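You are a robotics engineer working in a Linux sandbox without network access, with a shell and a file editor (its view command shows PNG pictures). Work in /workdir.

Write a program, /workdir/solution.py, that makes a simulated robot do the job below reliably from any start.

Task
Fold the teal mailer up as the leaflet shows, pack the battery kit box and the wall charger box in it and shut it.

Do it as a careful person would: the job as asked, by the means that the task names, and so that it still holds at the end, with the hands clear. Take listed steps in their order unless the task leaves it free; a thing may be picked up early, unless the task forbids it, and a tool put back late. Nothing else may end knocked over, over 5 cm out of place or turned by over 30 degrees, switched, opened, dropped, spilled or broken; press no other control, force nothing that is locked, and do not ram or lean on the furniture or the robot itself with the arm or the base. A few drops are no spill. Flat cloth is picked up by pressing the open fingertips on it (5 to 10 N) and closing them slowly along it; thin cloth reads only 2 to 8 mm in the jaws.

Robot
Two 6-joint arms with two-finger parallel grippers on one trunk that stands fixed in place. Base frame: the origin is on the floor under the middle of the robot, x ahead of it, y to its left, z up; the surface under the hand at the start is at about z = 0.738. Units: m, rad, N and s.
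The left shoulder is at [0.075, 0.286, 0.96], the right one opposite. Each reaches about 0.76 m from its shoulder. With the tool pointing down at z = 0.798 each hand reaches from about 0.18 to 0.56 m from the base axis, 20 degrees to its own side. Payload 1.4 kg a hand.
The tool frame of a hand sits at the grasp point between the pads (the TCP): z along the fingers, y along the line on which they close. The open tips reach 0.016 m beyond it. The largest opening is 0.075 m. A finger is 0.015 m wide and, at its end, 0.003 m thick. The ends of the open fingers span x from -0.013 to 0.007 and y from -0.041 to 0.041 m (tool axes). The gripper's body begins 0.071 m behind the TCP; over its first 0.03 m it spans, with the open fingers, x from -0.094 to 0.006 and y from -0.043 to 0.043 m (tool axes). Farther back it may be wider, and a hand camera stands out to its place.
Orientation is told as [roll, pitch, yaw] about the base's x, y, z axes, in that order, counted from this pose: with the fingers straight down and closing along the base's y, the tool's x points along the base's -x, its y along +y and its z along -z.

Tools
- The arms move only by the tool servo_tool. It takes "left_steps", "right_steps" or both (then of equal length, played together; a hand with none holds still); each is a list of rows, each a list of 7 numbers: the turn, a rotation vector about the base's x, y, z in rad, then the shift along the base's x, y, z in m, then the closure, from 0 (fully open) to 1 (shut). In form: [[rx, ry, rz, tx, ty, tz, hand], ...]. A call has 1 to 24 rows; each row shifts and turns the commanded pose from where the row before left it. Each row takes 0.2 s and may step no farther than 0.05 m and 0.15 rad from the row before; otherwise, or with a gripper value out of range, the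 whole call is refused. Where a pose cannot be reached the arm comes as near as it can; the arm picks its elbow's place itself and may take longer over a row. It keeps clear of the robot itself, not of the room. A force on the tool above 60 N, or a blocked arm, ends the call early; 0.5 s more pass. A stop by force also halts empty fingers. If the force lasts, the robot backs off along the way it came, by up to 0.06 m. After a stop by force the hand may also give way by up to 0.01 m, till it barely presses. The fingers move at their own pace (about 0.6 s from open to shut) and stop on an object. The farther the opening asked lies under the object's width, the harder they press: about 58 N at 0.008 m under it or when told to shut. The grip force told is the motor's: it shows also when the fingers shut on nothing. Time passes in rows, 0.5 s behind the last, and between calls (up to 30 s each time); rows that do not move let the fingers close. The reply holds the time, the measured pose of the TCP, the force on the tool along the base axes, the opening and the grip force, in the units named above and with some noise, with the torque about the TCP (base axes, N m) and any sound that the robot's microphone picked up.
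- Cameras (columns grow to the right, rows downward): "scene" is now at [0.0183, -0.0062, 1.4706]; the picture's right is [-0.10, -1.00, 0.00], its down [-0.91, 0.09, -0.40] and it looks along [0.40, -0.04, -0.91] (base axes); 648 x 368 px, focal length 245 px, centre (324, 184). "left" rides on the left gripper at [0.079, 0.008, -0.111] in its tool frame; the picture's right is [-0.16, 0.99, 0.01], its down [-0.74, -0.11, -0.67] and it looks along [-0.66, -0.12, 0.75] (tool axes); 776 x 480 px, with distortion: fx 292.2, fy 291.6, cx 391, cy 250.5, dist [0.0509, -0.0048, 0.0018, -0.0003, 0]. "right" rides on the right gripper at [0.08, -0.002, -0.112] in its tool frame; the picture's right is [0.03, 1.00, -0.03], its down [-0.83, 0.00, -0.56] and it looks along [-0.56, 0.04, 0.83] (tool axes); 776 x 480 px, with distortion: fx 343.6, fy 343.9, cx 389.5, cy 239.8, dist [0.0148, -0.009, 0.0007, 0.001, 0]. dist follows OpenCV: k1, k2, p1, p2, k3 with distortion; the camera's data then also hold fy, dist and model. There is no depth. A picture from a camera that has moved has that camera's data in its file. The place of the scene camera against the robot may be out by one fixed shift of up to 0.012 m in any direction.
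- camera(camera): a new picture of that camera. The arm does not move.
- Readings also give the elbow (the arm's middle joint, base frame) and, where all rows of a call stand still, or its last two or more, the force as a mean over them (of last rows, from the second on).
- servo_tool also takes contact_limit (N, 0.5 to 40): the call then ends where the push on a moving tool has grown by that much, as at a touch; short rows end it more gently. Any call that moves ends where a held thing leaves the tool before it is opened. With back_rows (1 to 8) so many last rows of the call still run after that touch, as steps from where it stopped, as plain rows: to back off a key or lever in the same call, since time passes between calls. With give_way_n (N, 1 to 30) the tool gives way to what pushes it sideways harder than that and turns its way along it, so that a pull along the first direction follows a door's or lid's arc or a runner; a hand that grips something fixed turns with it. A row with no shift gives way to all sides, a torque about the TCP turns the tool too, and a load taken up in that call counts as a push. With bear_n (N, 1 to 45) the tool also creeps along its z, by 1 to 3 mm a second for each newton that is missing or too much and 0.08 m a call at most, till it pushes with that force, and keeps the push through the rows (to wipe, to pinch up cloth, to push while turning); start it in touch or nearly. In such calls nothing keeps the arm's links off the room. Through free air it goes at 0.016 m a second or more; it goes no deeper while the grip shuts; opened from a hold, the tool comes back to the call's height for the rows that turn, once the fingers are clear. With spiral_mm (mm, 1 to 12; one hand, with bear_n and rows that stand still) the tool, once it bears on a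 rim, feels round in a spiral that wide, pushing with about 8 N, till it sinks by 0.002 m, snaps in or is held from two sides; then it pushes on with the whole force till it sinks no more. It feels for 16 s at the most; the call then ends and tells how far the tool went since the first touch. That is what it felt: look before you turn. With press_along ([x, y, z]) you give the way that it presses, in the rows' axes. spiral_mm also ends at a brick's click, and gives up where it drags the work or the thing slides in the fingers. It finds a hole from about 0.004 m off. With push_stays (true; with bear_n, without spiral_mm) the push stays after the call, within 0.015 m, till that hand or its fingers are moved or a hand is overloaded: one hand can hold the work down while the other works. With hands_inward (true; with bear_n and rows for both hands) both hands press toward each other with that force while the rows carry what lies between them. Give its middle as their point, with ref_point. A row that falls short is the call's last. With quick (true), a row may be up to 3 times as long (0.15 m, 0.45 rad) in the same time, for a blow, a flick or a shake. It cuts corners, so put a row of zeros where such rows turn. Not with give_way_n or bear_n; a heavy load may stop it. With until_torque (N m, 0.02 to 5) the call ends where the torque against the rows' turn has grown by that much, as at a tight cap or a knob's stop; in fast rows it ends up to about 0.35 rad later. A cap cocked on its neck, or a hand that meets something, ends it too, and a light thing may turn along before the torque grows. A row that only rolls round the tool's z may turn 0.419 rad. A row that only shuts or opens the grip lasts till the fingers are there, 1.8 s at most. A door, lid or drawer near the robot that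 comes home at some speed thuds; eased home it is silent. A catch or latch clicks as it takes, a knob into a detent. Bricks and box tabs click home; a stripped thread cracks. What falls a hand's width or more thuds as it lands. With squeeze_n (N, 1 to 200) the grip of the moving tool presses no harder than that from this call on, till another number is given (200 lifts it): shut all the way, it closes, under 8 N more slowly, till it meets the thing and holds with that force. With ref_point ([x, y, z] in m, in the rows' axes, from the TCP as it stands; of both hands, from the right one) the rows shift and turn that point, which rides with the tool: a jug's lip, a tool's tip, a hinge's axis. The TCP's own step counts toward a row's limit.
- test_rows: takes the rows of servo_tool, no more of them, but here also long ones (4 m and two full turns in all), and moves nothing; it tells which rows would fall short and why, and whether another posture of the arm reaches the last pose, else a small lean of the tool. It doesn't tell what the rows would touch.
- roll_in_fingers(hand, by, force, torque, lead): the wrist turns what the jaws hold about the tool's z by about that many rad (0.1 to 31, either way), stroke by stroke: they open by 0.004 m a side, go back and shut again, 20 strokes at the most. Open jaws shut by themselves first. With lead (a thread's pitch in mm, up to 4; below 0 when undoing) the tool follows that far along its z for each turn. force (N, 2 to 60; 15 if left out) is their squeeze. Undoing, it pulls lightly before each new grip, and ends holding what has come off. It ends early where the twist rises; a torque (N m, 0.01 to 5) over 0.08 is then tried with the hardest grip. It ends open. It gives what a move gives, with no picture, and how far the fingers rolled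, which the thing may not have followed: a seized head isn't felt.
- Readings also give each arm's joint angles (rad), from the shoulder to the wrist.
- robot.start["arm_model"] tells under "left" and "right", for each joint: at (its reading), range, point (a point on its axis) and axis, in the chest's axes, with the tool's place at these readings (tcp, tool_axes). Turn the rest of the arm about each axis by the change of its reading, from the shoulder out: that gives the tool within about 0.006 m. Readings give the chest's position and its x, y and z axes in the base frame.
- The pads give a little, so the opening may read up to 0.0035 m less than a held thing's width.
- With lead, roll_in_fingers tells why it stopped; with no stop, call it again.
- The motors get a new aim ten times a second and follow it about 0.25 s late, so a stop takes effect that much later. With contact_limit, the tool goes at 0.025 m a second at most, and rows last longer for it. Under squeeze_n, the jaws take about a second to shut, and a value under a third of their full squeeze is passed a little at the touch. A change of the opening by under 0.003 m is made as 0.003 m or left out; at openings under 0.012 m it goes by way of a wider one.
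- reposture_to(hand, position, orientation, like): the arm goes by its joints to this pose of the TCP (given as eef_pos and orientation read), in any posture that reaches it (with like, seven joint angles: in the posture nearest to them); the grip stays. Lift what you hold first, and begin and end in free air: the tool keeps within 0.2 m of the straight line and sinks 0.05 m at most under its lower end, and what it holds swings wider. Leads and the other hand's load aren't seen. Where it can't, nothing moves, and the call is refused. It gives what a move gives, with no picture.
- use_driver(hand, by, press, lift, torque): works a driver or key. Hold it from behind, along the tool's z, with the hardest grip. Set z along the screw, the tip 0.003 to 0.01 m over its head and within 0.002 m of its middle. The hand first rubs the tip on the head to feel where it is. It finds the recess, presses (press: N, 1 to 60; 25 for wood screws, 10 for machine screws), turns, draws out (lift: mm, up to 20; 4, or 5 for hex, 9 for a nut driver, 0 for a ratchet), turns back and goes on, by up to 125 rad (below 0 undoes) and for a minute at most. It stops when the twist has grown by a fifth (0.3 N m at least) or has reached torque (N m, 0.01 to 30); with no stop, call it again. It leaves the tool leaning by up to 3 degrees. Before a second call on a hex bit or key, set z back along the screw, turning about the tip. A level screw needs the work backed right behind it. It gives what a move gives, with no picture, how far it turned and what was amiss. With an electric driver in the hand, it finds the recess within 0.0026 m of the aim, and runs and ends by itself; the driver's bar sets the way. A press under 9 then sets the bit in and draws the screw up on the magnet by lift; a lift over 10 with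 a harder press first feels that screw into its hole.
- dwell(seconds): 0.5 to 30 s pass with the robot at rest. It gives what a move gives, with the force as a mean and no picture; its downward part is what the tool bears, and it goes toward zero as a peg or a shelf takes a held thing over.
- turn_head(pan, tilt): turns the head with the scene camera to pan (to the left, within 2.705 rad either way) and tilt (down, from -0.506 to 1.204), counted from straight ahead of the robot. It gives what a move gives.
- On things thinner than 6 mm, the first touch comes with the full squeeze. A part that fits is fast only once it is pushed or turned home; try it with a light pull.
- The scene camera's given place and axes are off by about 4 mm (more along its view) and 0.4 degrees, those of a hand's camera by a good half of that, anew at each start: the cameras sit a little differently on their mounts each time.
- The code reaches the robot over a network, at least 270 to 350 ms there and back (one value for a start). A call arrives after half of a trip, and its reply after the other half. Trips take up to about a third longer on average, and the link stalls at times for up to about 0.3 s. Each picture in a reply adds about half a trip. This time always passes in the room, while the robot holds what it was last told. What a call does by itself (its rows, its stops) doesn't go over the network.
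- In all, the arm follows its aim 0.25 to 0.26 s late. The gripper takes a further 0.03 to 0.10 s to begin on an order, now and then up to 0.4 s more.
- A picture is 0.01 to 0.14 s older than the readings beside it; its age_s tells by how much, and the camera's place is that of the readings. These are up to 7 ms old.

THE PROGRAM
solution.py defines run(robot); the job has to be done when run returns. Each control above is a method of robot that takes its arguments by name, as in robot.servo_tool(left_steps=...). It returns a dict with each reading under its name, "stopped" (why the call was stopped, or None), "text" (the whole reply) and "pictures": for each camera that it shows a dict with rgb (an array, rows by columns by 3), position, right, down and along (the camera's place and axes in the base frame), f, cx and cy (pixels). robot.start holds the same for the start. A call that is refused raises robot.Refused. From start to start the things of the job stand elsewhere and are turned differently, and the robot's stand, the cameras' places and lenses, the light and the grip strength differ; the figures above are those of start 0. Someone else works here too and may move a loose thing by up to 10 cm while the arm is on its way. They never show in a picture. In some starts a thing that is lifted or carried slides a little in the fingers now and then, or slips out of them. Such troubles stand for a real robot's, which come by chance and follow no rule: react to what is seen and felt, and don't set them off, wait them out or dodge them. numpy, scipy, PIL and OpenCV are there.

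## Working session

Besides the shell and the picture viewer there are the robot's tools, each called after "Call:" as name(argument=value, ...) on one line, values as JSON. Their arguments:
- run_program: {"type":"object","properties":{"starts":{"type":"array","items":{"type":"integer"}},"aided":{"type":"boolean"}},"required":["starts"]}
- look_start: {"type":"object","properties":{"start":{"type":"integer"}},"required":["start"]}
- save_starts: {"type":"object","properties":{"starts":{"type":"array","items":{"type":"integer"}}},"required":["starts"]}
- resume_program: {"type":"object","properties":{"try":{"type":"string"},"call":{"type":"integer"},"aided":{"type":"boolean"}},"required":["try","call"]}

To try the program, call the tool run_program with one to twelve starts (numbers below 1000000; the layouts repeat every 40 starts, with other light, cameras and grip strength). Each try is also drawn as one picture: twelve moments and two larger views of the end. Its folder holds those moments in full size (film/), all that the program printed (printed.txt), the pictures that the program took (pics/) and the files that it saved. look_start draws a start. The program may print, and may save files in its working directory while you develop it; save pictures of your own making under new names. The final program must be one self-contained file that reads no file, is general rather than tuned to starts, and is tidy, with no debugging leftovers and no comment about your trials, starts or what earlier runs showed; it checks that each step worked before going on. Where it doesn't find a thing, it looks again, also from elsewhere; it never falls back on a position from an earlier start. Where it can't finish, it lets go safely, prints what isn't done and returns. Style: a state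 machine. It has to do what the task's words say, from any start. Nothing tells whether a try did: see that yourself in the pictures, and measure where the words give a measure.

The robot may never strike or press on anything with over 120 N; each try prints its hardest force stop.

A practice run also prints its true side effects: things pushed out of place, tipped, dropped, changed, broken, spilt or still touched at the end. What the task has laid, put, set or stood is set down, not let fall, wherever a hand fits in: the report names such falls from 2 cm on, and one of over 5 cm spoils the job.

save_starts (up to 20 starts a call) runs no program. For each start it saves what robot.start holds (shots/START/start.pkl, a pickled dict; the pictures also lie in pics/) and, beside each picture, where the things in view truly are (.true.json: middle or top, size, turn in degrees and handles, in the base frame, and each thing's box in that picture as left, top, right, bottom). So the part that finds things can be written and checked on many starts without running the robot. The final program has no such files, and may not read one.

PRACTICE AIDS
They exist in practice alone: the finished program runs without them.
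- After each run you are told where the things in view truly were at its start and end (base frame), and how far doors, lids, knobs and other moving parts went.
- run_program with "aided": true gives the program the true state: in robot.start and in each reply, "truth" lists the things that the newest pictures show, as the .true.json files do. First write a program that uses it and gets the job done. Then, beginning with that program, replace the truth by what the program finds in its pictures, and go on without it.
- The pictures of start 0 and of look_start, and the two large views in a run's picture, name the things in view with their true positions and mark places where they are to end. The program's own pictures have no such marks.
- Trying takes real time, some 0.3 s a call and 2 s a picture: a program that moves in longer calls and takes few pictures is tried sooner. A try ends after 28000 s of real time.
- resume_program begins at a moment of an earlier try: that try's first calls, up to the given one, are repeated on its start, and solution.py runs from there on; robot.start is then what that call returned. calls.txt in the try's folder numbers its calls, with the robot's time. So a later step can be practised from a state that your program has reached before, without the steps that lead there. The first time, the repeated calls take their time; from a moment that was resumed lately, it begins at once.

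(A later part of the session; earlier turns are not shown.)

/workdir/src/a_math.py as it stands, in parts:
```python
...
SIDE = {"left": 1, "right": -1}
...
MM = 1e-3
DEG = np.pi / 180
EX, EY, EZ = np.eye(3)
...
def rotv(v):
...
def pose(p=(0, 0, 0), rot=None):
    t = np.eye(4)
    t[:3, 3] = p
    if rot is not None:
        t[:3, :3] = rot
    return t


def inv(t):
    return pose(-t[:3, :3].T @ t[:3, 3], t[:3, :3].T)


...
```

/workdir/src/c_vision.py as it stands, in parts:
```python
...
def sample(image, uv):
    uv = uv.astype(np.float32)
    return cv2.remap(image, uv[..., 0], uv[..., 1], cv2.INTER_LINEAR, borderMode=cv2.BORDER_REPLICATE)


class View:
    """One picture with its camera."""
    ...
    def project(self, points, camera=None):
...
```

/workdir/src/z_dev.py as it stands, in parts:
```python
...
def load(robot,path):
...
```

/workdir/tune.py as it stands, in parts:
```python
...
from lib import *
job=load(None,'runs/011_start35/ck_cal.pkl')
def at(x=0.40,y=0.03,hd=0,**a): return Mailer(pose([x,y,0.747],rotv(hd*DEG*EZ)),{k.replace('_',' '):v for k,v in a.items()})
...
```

```bash
cd /workdir && cat src/c_vision.py lib.py mont.py && ls shots/35 shots/35/pics runs/048_start35 runs/048_start35/film && python3 -c "
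import json,glob
for f in glob.glob('shots/35/pics/*scene*.true.json'):
    for t in json.load(open(f)) if isinstance(json.load(open(f)),list) else json.load(open(f))['things']: print(t)
"
```

```text
# ---------------------------------------------------------------- pictures

def picture_pose(picture):
    axes = np.array([picture["right"], picture["down"], picture["along"]]).T
    return pose(picture["position"], Rotation.from_matrix(axes).as_matrix())


def sample(image, uv):
    uv = uv.astype(np.float32)
    return cv2.remap(image, uv[..., 0], uv[..., 1], cv2.INTER_LINEAR, borderMode=cv2.BORDER_REPLICATE)


class View:
    """One picture with its camera."""

    def __init__(self, name, picture):
        self.name = name
        self.rgb = np.asarray(picture["rgb"])
        self.size = np.array(self.rgb.shape[1::-1])
        self.focal = np.array([picture["f"], picture.get("fy", picture["f"])])
        self.centre = np.array([picture["cx"], picture["cy"]]) - 0.5
        self.dist = np.array(picture.get("dist", np.zeros(5)), float)
        self.pose = picture_pose(picture)
        self.image = cv2.GaussianBlur(self.rgb.astype(np.float32), (0, 0), 0.6 if name == "scene" else 0.8)
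        r, g, b = np.moveaxis(self.image, 2, 0)
        self.light = (r + g + b) / 3
        self.chroma = np.minimum(g, b) - r
        self.teal = self.chroma / (self.light + 20)

    def project(self, points, camera=None):
        camera = self.pose if camera is None else camera
        local = (points - camera[:3, 3]) @ camera[:3, :3]
        depth = np.maximum(local[..., 2], 1e-3)
        x, y = local[..., 0] / depth, local[..., 1] / depth
        r = np.minimum(x * x + y * y, 3.5)
        k1, k2, p1, p2, k3 = self.dist
        scale = 1 + r * (k1 + r * (k2 + r * k3)) + 2 * np.clip(p1 * y + p2 * x, -0.02, 0.02)
        return np.stack([x * scale + p2 * r, y * scale + p1 * r], -1) * self.focal + self.centre

    def rays(self, uv):
        matrix = np.array([[self.focal[0], 0, self.centre[0]], [0, self.focal[1], self.centre[1]], [0, 0, 1]])
        flat = cv2.undistortPoints(np.asarray(uv, float).reshape(-1, 1, 2), matrix, self.dist)[:, 0]
        return np.c_[flat, np.ones(len(flat))] @ self.pose[:3, :3].T

    def on_level(self, uv, z):
        rays = self.rays(uv)
        return self.pose[:3, 3] + rays * ((z - self.pose[2, 3]) / np.minimum(rays[:, 2:], -1e-3))

    def holds(self, uv, border=2):
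        return (uv > border).all(-1) & (uv < self.size - 1 - border).all(-1)


# The outline of the flat blank's left half in mm: x towards the lid, y to the left.
OUTLINE = [
    [(-135.5, 11), (-135.5, 104)], [(-133.3, 106), (-131, 141), (-117.7, 165.7), (-73, 165.7)],
    [(-67.5, 168), (-67.5, 177)], [(-63.5, 178), (-60.5, 249), (60.5, 249), (63.5, 178)],
    [(73, 165.7), (117.7, 165.7), (131, 141), (132.7, 115)],
    [(140, 107), (145, 117), (152, 127), (163, 137), (176, 146.5), (192, 155), (238, 155), (257, 96)],
    [(267, 90.5), (306, 90.5), (314, 89), (321, 84.5), (326, 78), (327.5, 70), (327.5, 0)]]
HALF_CARD = 1.5 * MM


def outline_points(step=4.0):
    points, normals = [], []
    for line in OUTLINE:
        for a, b in zip(np.array(line[:-1], float), np.array(line[1:], float)):
            count = int(np.linalg.norm(b - a) / step)
            along = unit(b - a)
            for u in (np.arange(count) + 0.5) / count:
                x, y = (a + u * (b - a)) * MM
                for side in (1, -1):
                    points.append([x, side * y, HALF_CARD])
                    normals.append([-along[1], side * along[0], 0])
    return np.array(points), np.array(normals)


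def search_blank(view, z):
    """The pose at which the flat blank's outline best matches the teal seen on the level z, and how well."""
    cell = 0.005
    xs, ys = np.arange(-0.2, 1.15, cell), np.arange(-0.8, 1.0, cell)
    grid = np.stack([*np.meshgrid(xs, ys, indexing="ij"), np.full((len(xs), len(ys)), z)], -1)
    uv = view.project(grid)
    teal = ((sample(view.teal, uv) > 0.15) & view.holds(uv)).astype(np.float32)
    points, normals = outline_points()
    best = (-1.0, None)
    for yaw in np.arange(-180, 180, 3) * DEG:
        kernel = np.zeros((145, 145), np.float32)
        for offset, sign in ((-0.012, 1), (-0.03, 1), (0.012, -2)):
            cells = np.round((points + offset * normals) @ rotv(yaw * EZ).T / cell).astype(int) + 72
            np.add.at(kernel, (cells[:, 0], cells[:, 1]), sign / (2 * len(points)))
        _, score, _, (j, i) = cv2.minMaxLoc(cv2.matchTemplate(teal, kernel, cv2.TM_CCORR))
        if score > best[0]:
            best = (score, pose([xs[i + 72], ys[j + 72], z], rotv(yaw * EZ)))
    return best[1], best[0]


def camera_over_blank(view, camera, spread, reaches):
    """Refine a camera's pose in the flat blank's frame. Gives the pose, its covariance and the edge count."""
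    points, normals = outline_points()
    x, count, info = np.zeros(6), 0, np.diag(spread ** -2.0)

    def moved(x):
        return camera @ pose(x[:3], rotv(x[3:]))

    for reach in reaches:
        now = moved(x)
        uv = view.project(points, now)
        across = unit(view.project(points + cross(normals, EZ) * MM, now) - uv)[:, ::-1] * [-1, 1]
        across *= np.sign(((view.project(points + normals * MM, now) - uv) * across).sum(1))[:, None]
        steps = np.arange(-reach - 4, reach + 4.1, 0.5)
        line = uv[:, None] + steps[:, None] * across[:, None]
        chroma, light, teal = (sample(a, line) for a in (view.chroma, view.light, view.teal))
        inside = view.holds(line)
        drop = (chroma[:, 6:-10] - chroma[:, 10:-6]) * (inside[:, :-16] & inside[:, 16:])
        drop *= (light[:, 16:] > 0.8 * light[:, :-16]) & (teal[:, :-16] > teal[:, 16:] + 0.15)
        best = (drop * np.exp(-0.5 * (steps[8:-8] / reach) ** 2)).argmax(1)
        near = np.clip(best[:, None] + np.arange(-2, 3), 0, drop.shape[1] - 1)
        peak = np.take_along_axis(drop, near, 1)
        good = (peak[:, 2] > 6) & ((points - now[:3, 3]) @ now[:3, 2] > 0.03)
        if good.sum() < 20:
            return now, np.linalg.inv(info), 0
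        peak = np.maximum(peak - 0.5 * peak[:, 2:3], 1e-6)
        found = (uv + ((peak * steps[8:-8][near]).sum(1) / peak.sum(1))[:, None] * across)[good]

        def misfit(x):
            return ((view.project(points[good], moved(x)) - found) * across[good]).sum(1)

        for _ in range(5):
            miss = misfit(x)
            slopes = np.array([(misfit(x + 1e-5 * e) - miss) / 1e-5 for e in np.eye(6)]).T
            scale = max(reach / 6, 0.7)
            weight = 1 / (scale ** 2 + miss ** 2)
            info = slopes.T @ (slopes * weight[:, None]) + np.diag(spread ** -2.0)
            x = x - np.linalg.solve(info, slopes.T @ (weight * miss) + x / spread ** 2)
        count = int((np.abs(misfit(x)) < 1.2).sum())
    return moved(x), np.linalg.inv(info), count

import glob
for _f in sorted(glob.glob('/workdir/src/[a-z]_*.py')): exec(compile(open(_f).read(),_f,'exec'))
from mont import mont
import sys,cv2,numpy as np
def mont(files,out,cols=2,scale=1.0,label=True):
    ims=[]
    for f in files:
        im=cv2.imread(f) if isinstance(f,str) else f
        if scale!=1: im=cv2.resize(im,None,fx=scale,fy=scale,interpolation=cv2.INTER_AREA if scale<1 else cv2.INTER_CUBIC)
        if label and isinstance(f,str): cv2.putText(im,'/'.join(f.split('/')[-3:])[-40:],(3,12),0,0.4,(0,255,255),1)
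        ims.append(im)
    h=max(i.shape[0] for i in ims);w=max(i.shape[1] for i in ims)
    rows=(len(ims)+cols-1)//cols
    M=np.zeros((rows*h,cols*w,3),np.uint8)
    for k,im in enumerate(ims):
        M[k//cols*h:k//cols*h+im.shape[0],k%cols*w:k%cols*w+im.shape[1]]=im
    cv2.imwrite(out,M)
if __name__=='__main__':
    mont(sys.argv[4:],sys.argv[1],int(sys.argv[2]),float(sys.argv[3]))
runs/048_start35:
calls.txt
ck_p.pkl
film
film.png
pics
printed.txt
solution.py

runs/048_start35/film:
00_475s.png
01_475s.png
02_475s.png
03_475s.png
04_475s.png
05_475s.png
06_504s.png
07_504s.png
08_504s.png
09_504s.png
10_529s.png
11_529s.png

shots/35:
pics
start.pkl

shots/35/pics:
000_left.json
000_left.png
000_left.true.json
000_right.json
000_right.png
000_right.true.json
000_scene.json
000_scene.png
000_scene.true.json
{'name': 'teal mailer', 'centre': [0.415, 0.032, 0.749], 'size': [0.216, 0.133, 0.003], 'yaw': -93.0, 'tilt': 0, 'foot_top_z': [0.747, 0.75], 'box': [235, 193, 306, 245]}
{'name': 'battery kit box', 'centre': [0.621, -0.221, 0.756], 'size': [0.099, 0.05, 0.017], 'yaw': -160.0, 'tilt': 0, 'foot_top_z': [0.747, 0.764], 'box': [307, 141, 332, 163]}
{'name': 'teal mailer inside', 'top': [0.419, 0.032, 0.75], 'size': [0.172, 0.106], 'yaw': -93.0}
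{'name': 'wall charger box', 'centre': [0.401, -0.259, 0.761], 'size': [0.086, 0.048, 0.027], 'yaw': 163.0, 'tilt': 0, 'foot_top_z': [0.747, 0.774], 'box': [343, 180, 360, 206]}
{'name': 'teal mailer right inner wall', 'centre': [0.403, -0.186, 0.749], 'handles': [[0.402, -0.212, 0.749]], 'moves': 'turns', 'axis': [-1.0, 0.06, 0.0], 'pivot': [0.405, -0.152, 0.749], 'now': 0.0, 'shut_open': [90.0, 0.0], 'box': [317, 184, 346, 219]}
{'name': 'teal mailer right wall top', 'centre': [0.405, -0.148, 0.749], 'moves': 'turns', 'axis': [-1.0, 0.06, 0.0], 'pivot': [0.405, -0.145, 0.749], 'now': 0.0, 'shut_open': [90.0, 0.0], 'box': [315, 188, 327, 220]}
{'name': 'teal mailer right front ear', 'centre': [0.308, -0.097, 0.749], 'handles': [[0.311, -0.122, 0.749]], 'moves': 'turns', 'axis': [-1.0, 0.06, 0.0], 'pivot': [0.308, -0.067, 0.749], 'now': -0.0, 'shut_open': [90.0, 0.0], 'box': [305, 222, 328, 245]}
{'name': 'teal mailer right outer wall', 'centre': [0.407, -0.111, 0.749], 'moves': 'turns', 'axis': [-1.0, 0.06, 0.0], 'pivot': [0.409, -0.076, 0.749], 'now': 0.0, 'shut_open': [90.0, 0.0], 'box': [296, 188, 326, 226]}
{'name': 'yellow cloth', 'centre': [0.463, 0.563, 0.766], 'corners': [[0.547, 0.576, 0.753], [0.409, 0.672, 0.77], [0.359, 0.497, 0.756], [0.513, 0.501, 0.784]], 'top_z': 0.803, 'own_corners': [[0.547, 0.576, 0.753], [0.496, 0.514, 0.75], [0.377, 0.542, 0.748], [0.424, 0.676, 0.75]], 'lies_open': 0.29, 'box': [55, 232, 121, 296]}
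{'name': 'teal mailer left inner wall', 'centre': [0.428, 0.25, 0.749], 'handles': [[0.429, 0.276, 0.749]], 'moves': 'turns', 'axis': [1.0, -0.06, 0.0], 'pivot': [0.426, 0.216, 0.749], 'now': 0.0, 'shut_open': [90.0, 0.0], 'box': [191, 216, 215, 257]}
{'name': 'camera module', 'centre': [0.485, -0.385, 0.765], 'size': [0.013, 0.013, 0.007], 'yaw': -106.0, 'tilt': 0, 'foot_top_z': [0.762, 0.769]}
{'name': 'teal mailer left wall top', 'centre': [0.426, 0.213, 0.749], 'moves': 'turns', 'axis': [1.0, -0.06, 0.0], 'pivot': [0.425, 0.209, 0.749], 'now': 0.0, 'shut_open': [90.0, 0.0], 'box': [213, 216, 217, 252]}
{'name': 'teal mailer left front ear', 'centre': [0.324, 0.173, 0.749], 'handles': [[0.329, 0.197, 0.749]], 'moves': 'turns', 'axis': [1.0, -0.06, 0.0], 'pivot': [0.32, 0.143, 0.749], 'now': -0.0, 'shut_open': [90.0, 0.0], 'box': [221, 246, 243, 269]}
{'name': 'teal mailer right back ear', 'centre': [0.507, -0.108, 0.749], 'handles': [[0.502, -0.132, 0.749]], 'moves': 'turns', 'axis': [-1.0, 0.06, 0.0], 'pivot': [0.511, -0.078, 0.749], 'now': 0.0, 'shut_open': [90.0, 0.0], 'box': [291, 176, 312, 193]}
{'name': 'camera module', 'centre': [0.472, -0.432, 0.765], 'size': [0.013, 0.013, 0.007], 'yaw': -106.0, 'tilt': 0, 'foot_top_z': [0.762, 0.769]}
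{'name': 'teal mailer left outer wall', 'centre': [0.424, 0.175, 0.749], 'moves': 'turns', 'axis': [1.0, -0.06, 0.0], 'pivot': [0.422, 0.14, 0.749], 'now': 0.0, 'shut_open': [90.0, 0.0], 'box': [214, 209, 240, 253]}
```

```bash
cd /workdir && cat top.py; ls runs/011_start35 runs/011_start35/pics | head -60; for r in 048 050 053; do echo == $r; cat runs/${r}_start35/printed.txt | cut -c1-220; done; grep -il click runs/*/printed.txt runs/*/calls.txt; tail -5 runs/048_start35/calls.txt | cut -c1-300
```

```text
from lib import *
import sys,json,glob
ims=[]
for s in map(int,sys.argv[1:]):
    st=pickle.load(open(f'shots/{s}/start.pkl','rb')); v=View('scene',st['pictures']['scene'])
    c=0.004; xs=np.arange(0.95,0.0,-c); ys=np.arange(0.75,-0.6,-c)
    g=np.stack([*np.meshgrid(xs,ys,indexing='ij'),np.full((len(xs),len(ys)),0.74)],-1)
    im=sample(v.rgb,v.project(g))[...,::-1].copy()
    px=lambda p:(int((0.75-p[1])/c),int((0.95-p[0])/c))
    for p in outline_points()[0]: cv2.circle(im,px(p+[0.37,0.06,0]),0,(0,0,255),-1)
    cv2.line(im,px((0.15,0.45)),px((0.15,-0.45)),(255,0,0))
    cv2.putText(im,str(s),(3,15),0,0.5,(0,255,255),1); ims.append(im)
cv2.imwrite('tmp/m.png',np.vstack([np.hstack(ims[i:i+5]) for i in range(0,len(ims),5)]))
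runs/011_start35:
calls.txt
ck_a.pkl
ck_cal.pkl
film
film.png
pics
printed.txt
solution.py

runs/011_start35/pics:
000_left.json
000_left.png
000_right.json
000_right.png
000_scene.json
000_scene.png
003_scene.json
003_scene.png
005_left.json
005_left.png
008_left.json
008_left.png
010_left.json
010_left.png
013_left.json
013_left.png
015_left.json
015_left.png
018_left.json
018_left.png
020_left.json
020_left.png
024_right.json
024_right.png
027_right.json
027_right.png
029_right.json
029_right.png
032_right.json
032_right.png
034_right.json
034_right.png
037_right.json
037_right.png
039_right.json
039_right.png
042_scene.json
042_scene.png
077_scene.json
077_scene.png
== 048
plan l[-8,15,22,55] r[-12,35,44,26,11] B0@0 c0.4
202 at |l -12.6,106.0,117.4 e-4.6,-3.0,1.1 F3,1,1 | F=83 B=84 lFE=88 lBE=88 lO=81 lT=10 lI=17 rFE=85 rBE=87 [0.418, 0.029, 0.749] -91.0 t0
203 at |l -13.0,97.8,80.7 e-5.0,1.4,0.3 F-1,3,3 w62.3 | lFE=90 lBE=90 lO=90 lT=19 lI=26 
204 at |l -10.8,98.2,29.3 e-2.8,0.5,0.8 F-2,0,3 w24.1 | lT=83 lI=77 
CHECKPOINT p 204
205 shut |l -10.7,101.2,27.5 e-2.7,-2.8,2.5 F-3,2,2 w17.1 | lI=86 
206 up |l -11.3,102.5,28.4 e-3.3,-2.4,1.4 F-3,2,-5 w14.7 | lT=74 lI=97 
207 sq20 |l -10.5,101.7,29.3 e-2.7,-3.1,3.1 F-0,1,3 w13.6 | lT=71 lI=101 
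208 d25 |l -12.0,105.7,25.8 e-4.0,0.8,-0.2 F-0,-0,28 w13.6 |  
209 d45 |l -19.7,106.4,0.3 e-11.6,1.5,-23.7 F4,-1,35 w10.1 | lT=69 lI=110 
210 d15 |l -18.7,106.3,2.0 e-10.7,1.4,-22.0 F2,-2,-0 w9.1 |  
211 roll |l -19.9,106.5,3.6 e-11.9,1.6,-20.4 F-2,9,5 w12.3 |  [0.418, 0.03, 0.749] -90.0 t0
212 roll |l -19.4,109.9,5.8 e-11.4,5.0,-18.2 F-2,13,11 w22.4 |  [0.417, 0.029, 0.749] -90.0 t0
   [213] stopped in row 5 (left hand): the held thing left the tool; the commanded pose is now the measured one
cut [('left', array([-1.4, -0.7,  2.2])), ('right', array([-0.2, -0.9,  4.3]))]
214 back |l -13.6,105.5,26.0 e-5.6,0.6,0.0 F3,-2,0 w9.1 | lT=70 [0.417, 0.03, 0.749] -90.0 t0
215 open |l -12.9,105.0,26.0 e-4.9,0.1,0.0 F2,-1,-1 w24.8 |  
== 050
218 open g0 |l -10.4,106.3,26.1 e-2.4,1.4,0.1 F-2,1,1 w50.0 | F=84 B=84 lFE=90 lBE=90 lO=90 lT=69 lI=109 rFE=85 rBE=87 [0.417, 0.03, 0.749] -90.0 t0
219 up g0 |l -10.0,107.2,103.5 e-1.9,2.5,3.5 F-1,-0,-2 w50.0 |  
plan l[12,80,26] B0@1 c2.1
228 at |l 9.8,106.0,70.8 e-2.6,3.1,-1.2 F1,-0,14 w30.4 | rW=7 
229 at |l 10.4,106.2,71.6 e-2.1,3.2,-0.4 F1,-1,20 w30.4 |  
230 at |l 7.1,107.0,67.4 e-5.4,4.0,-4.7 F0,-1,28 w30.4 |  
231 at |l 7.3,106.8,68.2 e-5.2,3.9,-3.8 F0,-0,42 w30.4 |  
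232 end |l 12.0,104.2,97.5 e-0.4,1.2,0.5 F-1,-1,-2 w30.4 |r -10.5,-0.0,74.0 e-0.5,-0.0,-1.0 F-2,-2,-0 w74.9 |  
CHECKPOINT q 233
== 053
235 over g44[89.8, 69.5, 108.9] |l -1.2,100.2,81.1 e-1.3,1.3,-4.0 F0,0,1 | F=84 B=84 lFE=90 lBE=90 lO=90 lT=70 lI=109 rFE=85 rBE=87 rW=7 
236 press g44[89.8, 69.7, 108.7] |l -4.6,102.3,71.2 e-4.7,3.2,-1.8 F-1,-0,13 |  
237 press g44[89.8, 70.0, 108.3] |l -7.1,105.0,67.8 e-7.2,6.0,-5.2 F-0,0,28 |  
238 press g44[89.8, 70.3, 108.0] |l -6.3,105.6,69.5 e-6.3,6.6,-3.5 F1,0,45 |  
239 over g45[89.8, 69.6, 108.6] |l -0.2,102.0,96.8 e-0.1,3.1,1.8 F0,-0,-1 |  [0.414, 0.031, 0.749] -89.0 t0
240 over g0[89.8, 69.6, 108.6] |l -9.0,105.2,93.9 e-1.0,0.2,-1.1 F3,-2,-0 w39.9 |  
241 down g0[89.8, 69.4, 108.8] |l -11.5,106.7,2.8 e-3.5,1.7,-4.2 F-0,0,2 w39.9 |  
242 shut g58[90.3, 67.7, 112.3] |l -4.1,97.9,9.0 e3.9,-7.1,2.0 F-1,2,4 w8.8 | lT=68 lI=112 [0.415, 0.022, 0.751] -92.0 t1
618, -1.571]
chest position: [-0.0, 0.0, 0.9599]
chest axes: [[1.0, 0.0, 0.0], [0.0, 1.0, -0.0001], [0.0, 0.0001, 1.0]]
head pan, tilt: [0.201, 1.051]
243 open g0[88.2, 62.9, 89.5] |l -8.5,105.1,6.5 e-0.5,0.1,-0.5 F3,-2,0 w40.3 | lO=88 lT=63 lI=90 [0.413, 0.044, 0.749] -92.0 t0
244 over g1[86.3, 54.5, 79.8] |l -10.5,106.9,94.8 e-2.5,1.9,-0.2 F-0,-0,-2 w39.9 | lO=86 lT=54 lI=80 rO=3 [0.389, 0.046, 0.793] -94.0 t35
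CHECKPOINT q 244
211 520.7 s servo_tool
212 522.7 s servo_tool
213 525.1 s servo_tool
214 526.6 s servo_tool
215 528.7 s servo_tool
```

```bash
cd /workdir && cat > tmp/rect.py <<'E'
import sys; sys.path.insert(0,'/workdir')
from lib import *
import json
job=load(None,'runs/011_start35/ck_cal.pkl')
ims=[]
for hand,ns in (('left',(5,8,10,13,15,18,20)),('right',(24,27,29,32,34,37,39))):
    arm=job.arms[hand]
    for n,s in zip(ns,arm.sightings):
        p=json.load(open(f'runs/011_start35/pics/{n:03d}_{hand}.json'))
        if n==5: print(p)
        p['rgb']=cv2.imread(f'runs/011_start35/pics/{n:03d}_{hand}.png')[...,::-1]
        try: v=View(hand,p)
        except Exception as e: print(e); break
        v.pose=inv(job.box)@s[3]
        print(hand,n,v.pose[:3,3]*1000)
        sd=SIDE[hand]
        row=[]
        for y0,y1 in ((90,115),(238,263)):
            xs=np.arange(-70,70,0.2); ys=np.arange(y0,y1,0.2)
            g=np.stack([*np.meshgrid(xs,sd*ys,indexing='xy'),np.full((len(ys),len(xs)),1.5)],-1)*MM
            im=sample(v.rgb,v.project(g))[...,::-1].copy()
            for y in range(y0,y1):
                if y%5==0: cv2.line(im,(0,int((y-y0)*5)),(12,int((y-y0)*5)),(0,0,255)); cv2.putText(im,str(y),(14,int((y-y0)*5)+4),0,0.35,(0,0,255));cv2.line(im,(340,int((y-y0)*5)),(352,int((y-y0)*5)),(0,0,255))
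            row.append(im)
        ims.append(np.hstack(row))
cv2.imwrite('tmp/m.png',np.vstack([ims[k] for k in (0,1,2,6,7,8,9,13)]))
E
python3 tmp/rect.py
python3 - <<'E'
import json,glob,numpy as np
d={}
for f in glob.glob('/workdir/shots/*/pics/*.true.json'):
    T=json.load(open(f)); T=T if isinstance(T,list) else T['things']
    for t in T:
        if 'pivot' in t and 'mailer' in t['name']:
            n=t['name'].replace('left ','').replace('right ','')
            a=np.array(t['axis']); c=np.array(t['centre'])-t['pivot']; c-=a*(a@c)/(a@a)
            h=np.array(t.get('handles',[t['centre']])[0])-t['pivot']; h-=a*(a@h)/(a@a)
            d.setdefault(n,[]).append([np.hypot(*c[:2]),c[2],np.hypot(*h[:2]),h[2]])
for n,v in d.items(): print(n,len(v),np.round(np.mean(v,0)*1000,2),np.round(np.std(v,0)*1000,2))
E
```

```text
{'position': [0.2938, 0.1565, 1.0675], 'right': [0.6087, 0.7929, -0.0294], 'down': [0.6203, -0.4524, 0.6407], 'along': [0.4947, -0.4082, -0.7672], 'f': 332.4, 'cx': 367.9, 'cy': 252.1, 'fy': 332.1, 'dist': [0.0199, 0.0011, 0.0012, -0.0, 0], 'model': 'radial', 'age_s': 0.049}
left 5 [-132.1  109.7  314.8]
left 8 [-204.5  133.   184.5]
left 10 [ 43.5 300.9 200.3]
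left 13 [-36.2  94.9 227.7]
left 15 [-60.7 -73.9 217.6]
left 18 [-201.2  -11.6  188.3]
left 20 [-54.1 119.8 226.8]
right 24 [-109.  -155.3  315.2]
right 27 [-216.  -189.5  185.5]
right 29 [  77.  -324.   190.3]
right 32 [ -13.9 -142.5  228.6]
right 34 [-89.4   9.8 207.9]
right 37 [-184.7  -28.2  188.6]
right 39 [ -31.3 -133.7  216.3]
teal mailer front wall 102 [34.16  0.   34.16  0.  ] [0.44 0.   0.44 0.  ]
teal mailer front ear 177 [30.12  0.   54.53  0.  ] [0.37 0.   0.44 0.  ]
teal mailer back ear 105 [30.01  0.   54.43  0.  ] [0.29 0.   0.42 0.  ]
teal mailer outer wall 171 [34.78  0.   34.78  0.  ] [0.38 0.   0.38 0.  ]
teal mailer lid wing 21 [25.71  0.   51.93  0.  ] [0.19 0.   0.34 0.  ]
teal mailer inner wall 90 [34.05  0.   60.27  0.  ] [0.42 0.   0.41 0.  ]
teal mailer back wall 84 [34.72  0.   34.72  0.  ] [0.4 0.  0.4 0. ]
teal mailer wall top 141 [3.62 0.   3.62 0.  ] [0.45 0.   0.45 0.  ]
teal mailer lid 24 [65.12  0.   65.12  0.  ] [0.3 0.  0.3 0. ]
teal mailer tuck flap 3 [31.32  0.   54.41  0.  ] [0. 0. 0. 0.]
```

View /workdir/tmp/m.png

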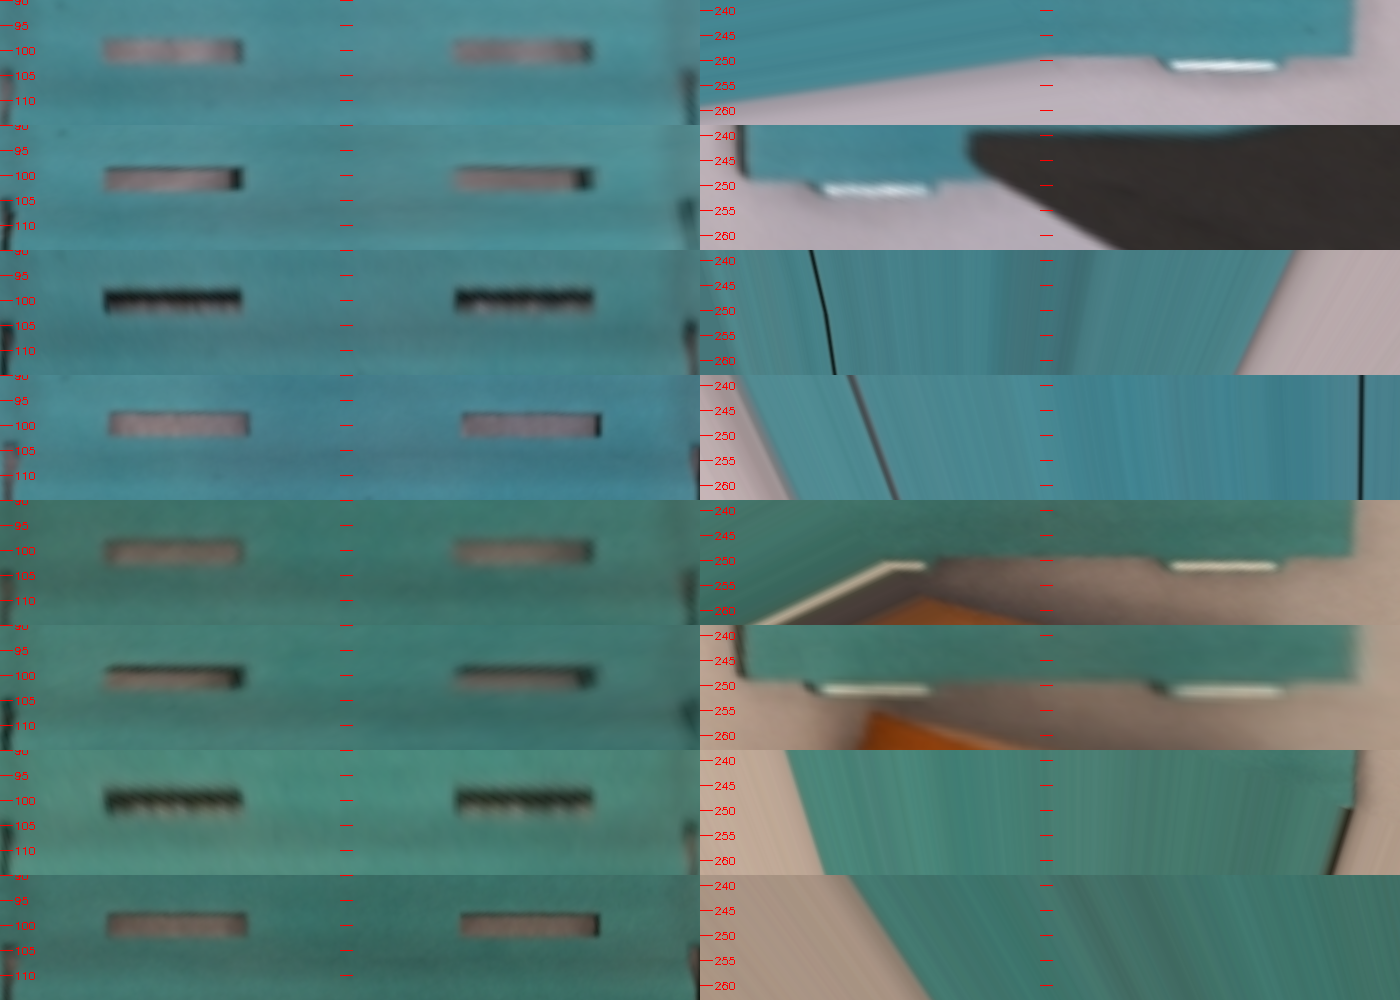

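```bash
cd /workdir && python3 - <<'E'
from lib import *
import json
for f in sorted(glob.glob('runs/04[3-9]*/sight*.pkl')):
    s=pickle.load(open(f,'rb')); T=s['truth']
    if 'teal mailer left inner wall' in T and T['teal mailer left inner wall']['now']>30:
        print(f)
        for n in ('teal mailer','teal mailer left outer wall','teal mailer left wall top','teal mailer left inner wall','teal mailer left front ear','teal mailer left back ear'):
            if n in T: print('  ',{k:v for k,v in T[n].items() if k in('name','centre','pivot','handles','now','yaw')})
d={}
for f in glob.glob('/workdir/shots/*/pics/*scene.true.json'):
    T=json.load(open(f)); T=T if isinstance(T,list) else T['things']; T={t['name']:t for t in T}
    if 'teal mailer' not in T: continue
    c=np.array(T['teal mailer']['centre']); R=rotv((T['teal mailer']['yaw']+90)*DEG*EZ)
    for n,t in T.items():
        if 'pivot' in t and 'mailer' in n:
            d.setdefault(n.replace('left ','').replace('right ',''),[]).append(np.abs(np.r_[((t['pivot']-c)@R),((t['centre']-c)@R)[:2]]))
for n,v in d.items(): print(n,len(v),np.round(np.mean(v,0)*1000,2).tolist(),np.round(np.std(v,0)*1000,2))
E
ls runs/051* runs/052* ; cat runs/051*/printed.txt runs/052*/printed.txt runs/049*/printed.txt| cut -c1-200
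```

```text
runs/043_start35/sight_202.pkl
   {'name': 'teal mailer', 'centre': [0.418, 0.029, 0.749], 'yaw': -91.0}
   {'name': 'teal mailer left outer wall', 'centre': [0.42, 0.136, 0.783], 'pivot': [0.42, 0.137, 0.749], 'now': 91.4}
   {'name': 'teal mailer left wall top', 'centre': [0.42, 0.134, 0.821], 'pivot': [0.42, 0.135, 0.818], 'now': 13.3}
   {'name': 'teal mailer left inner wall', 'centre': [0.419, 0.104, 0.841], 'handles': [[0.419, 0.081, 0.854]], 'pivot': [0.42, 0.134, 0.824], 'now': 45.5}
   {'name': 'teal mailer left front ear', 'centre': [0.369, 0.132, 0.791], 'handles': [[0.393, 0.13, 0.796]], 'pivot': [0.34, 0.135, 0.782], 'now': 93.9}
   {'name': 'teal mailer left back ear', 'centre': [0.472, 0.131, 0.791], 'handles': [[0.448, 0.129, 0.797]], 'pivot': [0.5, 0.133, 0.781], 'now': 94.0}
runs/044_start35/sight_202.pkl
   {'name': 'teal mailer', 'centre': [0.418, 0.029, 0.749], 'yaw': -91.0}
   {'name': 'teal mailer left outer wall', 'centre': [0.42, 0.138, 0.783], 'pivot': [0.42, 0.137, 0.749], 'now': 87.8}
   {'name': 'teal mailer left wall top', 'centre': [0.42, 0.139, 0.821], 'pivot': [0.42, 0.14, 0.818], 'now': 13.4}
   {'name': 'teal mailer left inner wall', 'centre': [0.419, 0.108, 0.84], 'handles': [[0.419, 0.085, 0.852]], 'pivot': [0.42, 0.138, 0.824], 'now': 51.5}
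   {'name': 'teal mailer left front ear', 'centre': [0.378, 0.135, 0.786], 'handles': [[0.403, 0.135, 0.785]], 'pivot': [0.348, 0.135, 0.784], 'now': 89.2}
   {'name': 'teal mailer left back ear', 'centre': [0.473, 0.134, 0.792], 'handles': [[0.449, 0.135, 0.799]], 'pivot': [0.501, 0.133, 0.781], 'now': 88.6}
runs/046_start35/sight_220.pkl
   {'name': 'teal mailer', 'centre': [0.418, 0.029, 0.749], 'yaw': -91.0}
   {'name': 'teal mailer left outer wall', 'centre': [0.42, 0.159, 0.776], 'pivot': [0.42, 0.137, 0.749], 'now': 51.5}
   {'name': 'teal mailer left wall top', 'centre': [0.42, 0.18, 0.806], 'pivot': [0.42, 0.18, 0.803], 'now': 48.8}
   {'name': 'teal mailer left inner wall', 'centre': [0.42, 0.146, 0.82], 'handles': [[0.419, 0.121, 0.828]], 'pivot': [0.42, 0.179, 0.809], 'now': 62.0}
   {'name': 'teal mailer left front ear', 'centre': [0.38, 0.137, 0.785], 'handles': [[0.404, 0.139, 0.783]], 'pivot': [0.35, 0.135, 0.784], 'now': 85.2}
   {'name': 'teal mailer left back ear', 'centre': [0.46, 0.136, 0.785], 'handles': [[0.435, 0.139, 0.783]], 'pivot': [0.49, 0.133, 0.784], 'now': 84.2}
teal mailer front wall 34 [66.51, 0.38, 0.0, 100.68, 0.56] [0.3 0.3 0.  0.4 0.4]
teal mailer front ear 59 [101.58, 104.96, 0.0, 99.57, 135.08] [0.6 0.7 0.  0.9 0.7]
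teal mailer back ear 35 [101.84, 104.9, 0.0, 99.79, 134.9] [0.6 0.7 0.  0.8 0.6]
teal mailer outer wall 57 [0.61, 108.24, 0.0, 0.74, 143.03] [0.4 0.4 0.  0.5 0.4]
teal mailer lid wing 7 [198.9, 96.92, 0.0, 201.6, 122.62] [0.5 0.7 0.  0.7 0.8]
teal mailer inner wall 30 [0.84, 184.13, 0.0, 1.02, 218.19] [0.6 0.3 0.  0.6 0.4]
teal mailer back wall 28 [66.51, 0.4, 0.0, 101.23, 0.54] [0.3 0.3 0.  0.4 0.3]
teal mailer wall top 47 [0.87, 177.33, 0.0, 0.9, 180.94] [0.5 0.4 0.  0.5 0.4]
teal mailer lid 8 [135.56, 0.49, 0.0, 200.68, 0.7] [0.3 0.4 0.  0.3 0.5]
teal mailer tuck flap 1 [265.41, 0.63, 0.0, 296.73, 0.79] [0. 0. 0. 0. 0.]
runs/051_start35:
calls.txt
film
film.png
pics
printed.txt
solution.py

runs/052_start35:
calls.txt
film
film.png
pics
printed.txt
solution.py
   [234] left hand out of reach, approached as far as the arm can: row 5 (row 5: the arm would meet the other arm; short by 0.003 m and 0.07 rad)
cut [('left', array([-0.9,  7. ,  5.2])), ('right', array([-0.5, -5.6, -3.8]))]
Traceback (most recent call last):
  File "solution.py", line 1381, in run
    go('over',99,85,0,30,0,t=-5,hd=85,x=0)
    ~~^^^^^^^^^^^^^^^^^^^^^^^^^^^^^^^^^^^^
  File "solution.py", line 1379, in go
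    rig.move({'left':[Stop(tips_at(m,'left',m.point('base',x,y,z),hd,t,roll),op,fz*EZ+fy*EY,pause=3)]},**o)
    ~~~~~~~~^^^^^^^^^^^^^^^^^^^^^^^^^^^^^^^^^^^^^^^^^^^^^^^^^^^^^^^^^^^^^^^^^^^^^^^^^^^^^^^^^^^^^^^^^^^^^^^
  File "solution.py", line 695, in move
    self.play(rows, **options)
    ~~~~~~~~~^^^^^^^^^^^^^^^^^
  File "solution.py", line 657, in play
    raise Trouble(why)
<run_path>.Trouble: left hand out of reach, approached as far as the arm can: row 5 (row 5: the arm would meet the other arm; short by 0.003 m and 0.07 rad)
   [235] the left forearm leant on something, up to 9 N
235 over g0[89.8, 69.5, 108.9] |l 24.6,91.5,101.2 e24.6,-7.5,16.2 F-3,3,1 w30.4 | F=84 B=84 lFE=90 lBE=90 lO=90 lT=70 lI=109 rFE=85 rBE=87 rW=7 [0.418, 0.03, 0.751] -91.0 t1
   [236] the left forearm leant on something, up to 12 N
   [236] stops so far: 1
   [236] stopped in row 7 (left hand): the arm was blocked (forearm on something outside); the commanded pose is now the measured one
cut [('left', array([0.4, 1.5, 4.6])), ('right', array([ 3.1,  1.9, -0.2]))]
Traceback (most recent call last):
  File "solution.py", line 1383, in run
    for f in (8,25,42): go('press',99,73,0,30,-f,t=-5,hd=85,x=0)
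                        ~~^^^^^^^^^^^^^^^^^^^^^^^^^^^^^^^^^^^^^^
  File "solution.py", line 1379, in go
    rig.move({'left':[Stop(tips_at(m,'left',m.point('base',x,y,z),hd,t,roll),op,fz*EZ+fy*EY,pause=3)]},**o)
    ~~~~~~~~^^^^^^^^^^^^^^^^^^^^^^^^^^^^^^^^^^^^^^^^^^^^^^^^^^^^^^^^^^^^^^^^^^^^^^^^^^^^^^^^^^^^^^^^^^^^^^^
  File "solution.py", line 695, in move
    self.play(rows, **options)
    ~~~~~~~~~^^^^^^^^^^^^^^^^^
  File "solution.py", line 657, in play
    raise Trouble(why)
<run_path>.Trouble: stopped in row 7 (left hand): the arm was blocked (forearm on something outside); the commanded pose is now the measured one
205 shut |l -11.1,101.0,28.2 e-3.1,-3.0,3.2 F-3,4,2 w16.4 | F=84 B=84 lFE=90 lBE=90 lO=89 lT=81 lI=88 rFE=85 rBE=87 
{'right_mean force', 'left_mean force'}
206 up |l -11.6,100.9,31.5 e-3.6,-4.1,4.5 F-4,4,-4 w15.7 | lT=80 lI=90 [0.418, 0.029, 0.751] -91.0 t1
207 open |l -9.6,106.1,28.2 e-1.9,1.3,2.0 F-0,1,1 w25.2 | lT=74 lI=98 [0.418, 0.029, 0.749] -91.0 t0
210 down |l -7.2,103.0,14.4 e0.5,-1.7,2.1 F0,-0,3 w24.8 | lI=90 rW=7 [0.418, 0.034, 0.749] -91.0 t0
211 shut |l -7.3,105.2,13.6 e0.7,0.3,1.6 F-0,-0,4 w8.4 | lT=70 lI=110 [0.419, 0.029, 0.749] -90.0 t0
212 open |l -7.2,104.5,12.8 e0.8,-0.4,0.8 F1,-0,2 w24.5 | lI=97 [0.419, 0.035, 0.749] -91.0 t0
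213 out |l -11.5,105.4,95.7 e-3.5,0.5,0.7 F-0,-1,-3 w24.8 | lT=63 lI=90 rO=7 [0.418, 0.049, 0.784] -88.0 t14
215 turn |l -1.7,105.5,91.6 e-1.7,0.6,1.6 F-4,1,-0 w40.3 | lFE=85 lBE=84 lO=51 lT=46 lI=61 [0.399, 0.028, 0.749] -102.0 t0
216 press |l -8.8,109.8,70.6 e-8.9,4.8,-0.4 F1,-0,13 w40.3 | lT=50 lI=67 
217 press |l -8.4,111.7,70.5 e-8.5,6.8,-0.5 F0,0,24 w39.9 | lBE=82 lO=48 
218 press |l -10.8,112.9,66.8 e-10.8,8.0,-4.2 F1,0,37 w39.9 |  
219 out |l 0.8,106.7,114.3 e0.8,1.7,4.3 F-0,-0,-1 w40.3 | lT=46 lI=61 
CHECKPOINT q 220
```

```bash
cd /workdir && ls runs/04[6-9]*/pics/*.png runs/05*/pics/*.png | tr '\n' ' '; ls tmp pics | head -50
```

```text
runs/046_start35/pics/238_scene.png runs/046_start35/pics/265_left.png runs/046_start35/pics/266_right.png runs/046_start35/pics/267_scene.png runs/047_start35/pics/239_scene.png runs/048_start35/pics/239_scene.png runs/049_start35/pics/257_right.png runs/049_start35/pics/262_right.png runs/049_start35/pics/269_right.png runs/050_start35/pics/271_right.png runs/050_start35/pics/284_right.png runs/051_start35/pics/286_right.png runs/052_start35/pics/287_right.png runs/053_start35/pics/287_right.png pics:

tmp:
cal.pkl
ck_a.pkl
ck_b.pkl
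ck_c.pkl
ck_d.pkl
ck_ear.pkl
ck_left.pkl
ck_p.pkl
ck_q.pkl
ck_right.pkl
m.png
m2.png
rect.py
t.py
```

```bash
cd /workdir && python3 mont.py tmp/m.png 2 1 runs/049_start35/pics/257_right.png runs/049_start35/pics/262_right.png runs/050_start35/pics/271_right.png runs/050_start35/pics/284_right.png
```

```text
(no output)
```

View /workdir/tmp/m.png

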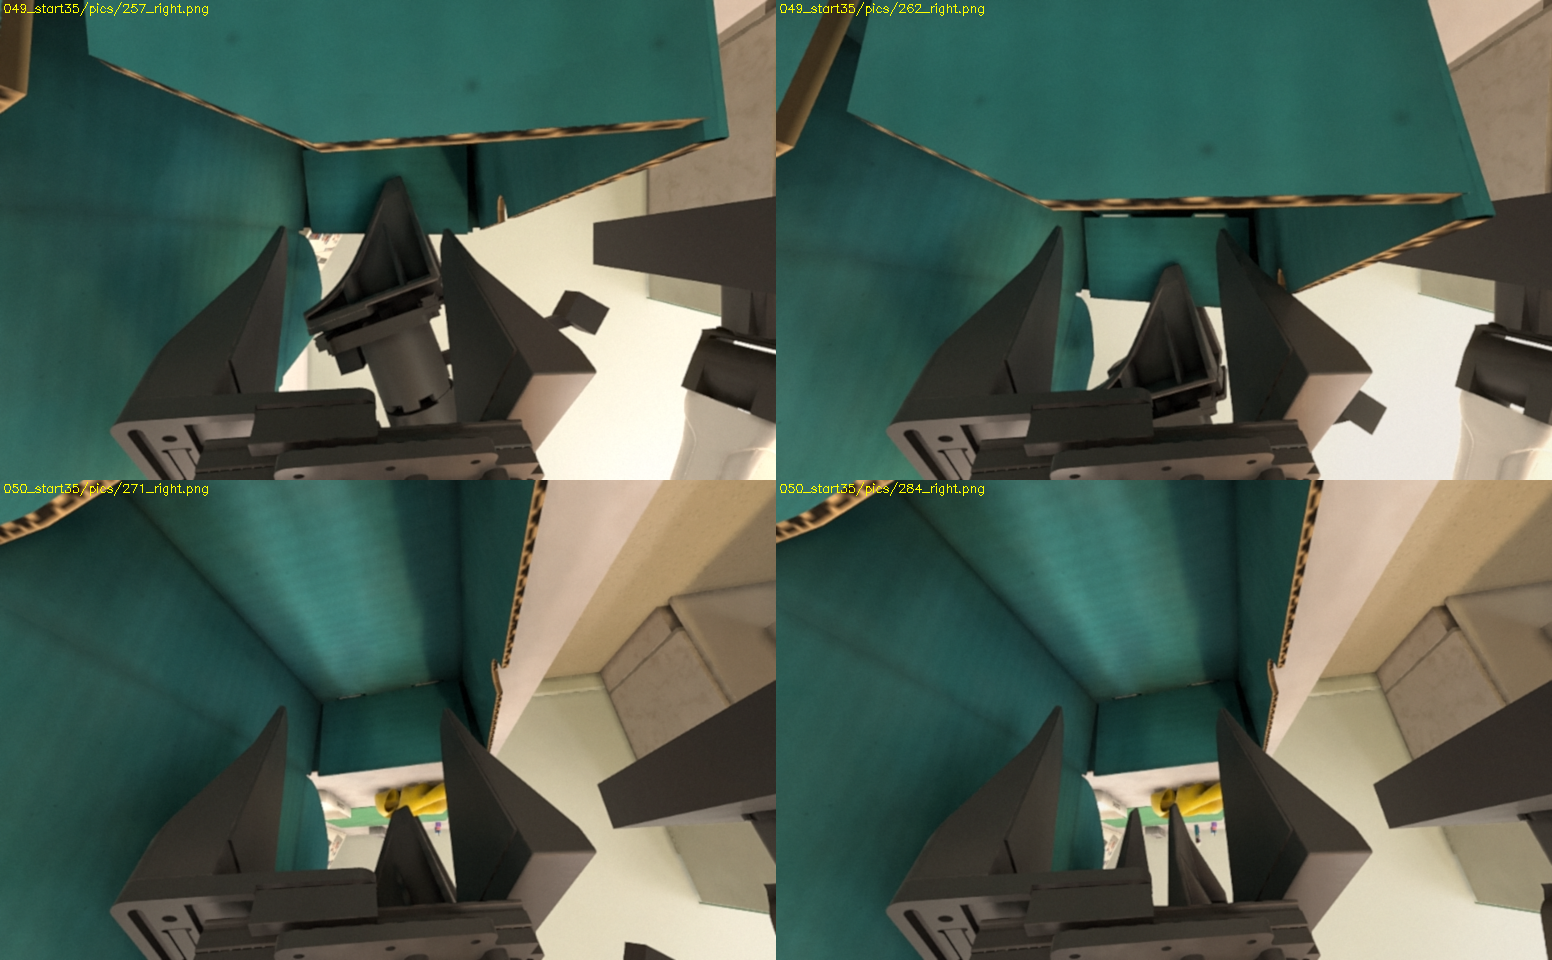

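```bash
cd /workdir && python3 - <<'E'
import cv2,numpy as np
a=cv2.imread('runs/050_start35/pics/271_right.png').astype(float);b=cv2.imread('runs/050_start35/pics/284_right.png')
c=cv2.imread('runs/049_start35/pics/262_right.png')
o=[]
for im,(x,y) in (((a+b)/2,(300,185)),(c,(300,195))):
    p=np.clip(im[y:y+60,x:x+200]*1.8,0,255).astype(np.uint8)[::-1,::-1]
    o.append(cv2.resize(p,None,fx=7,fy=7,interpolation=cv2.INTER_CUBIC))
cv2.imwrite('tmp/m.png',np.vstack(o))
E
```

```text
(no output)
```

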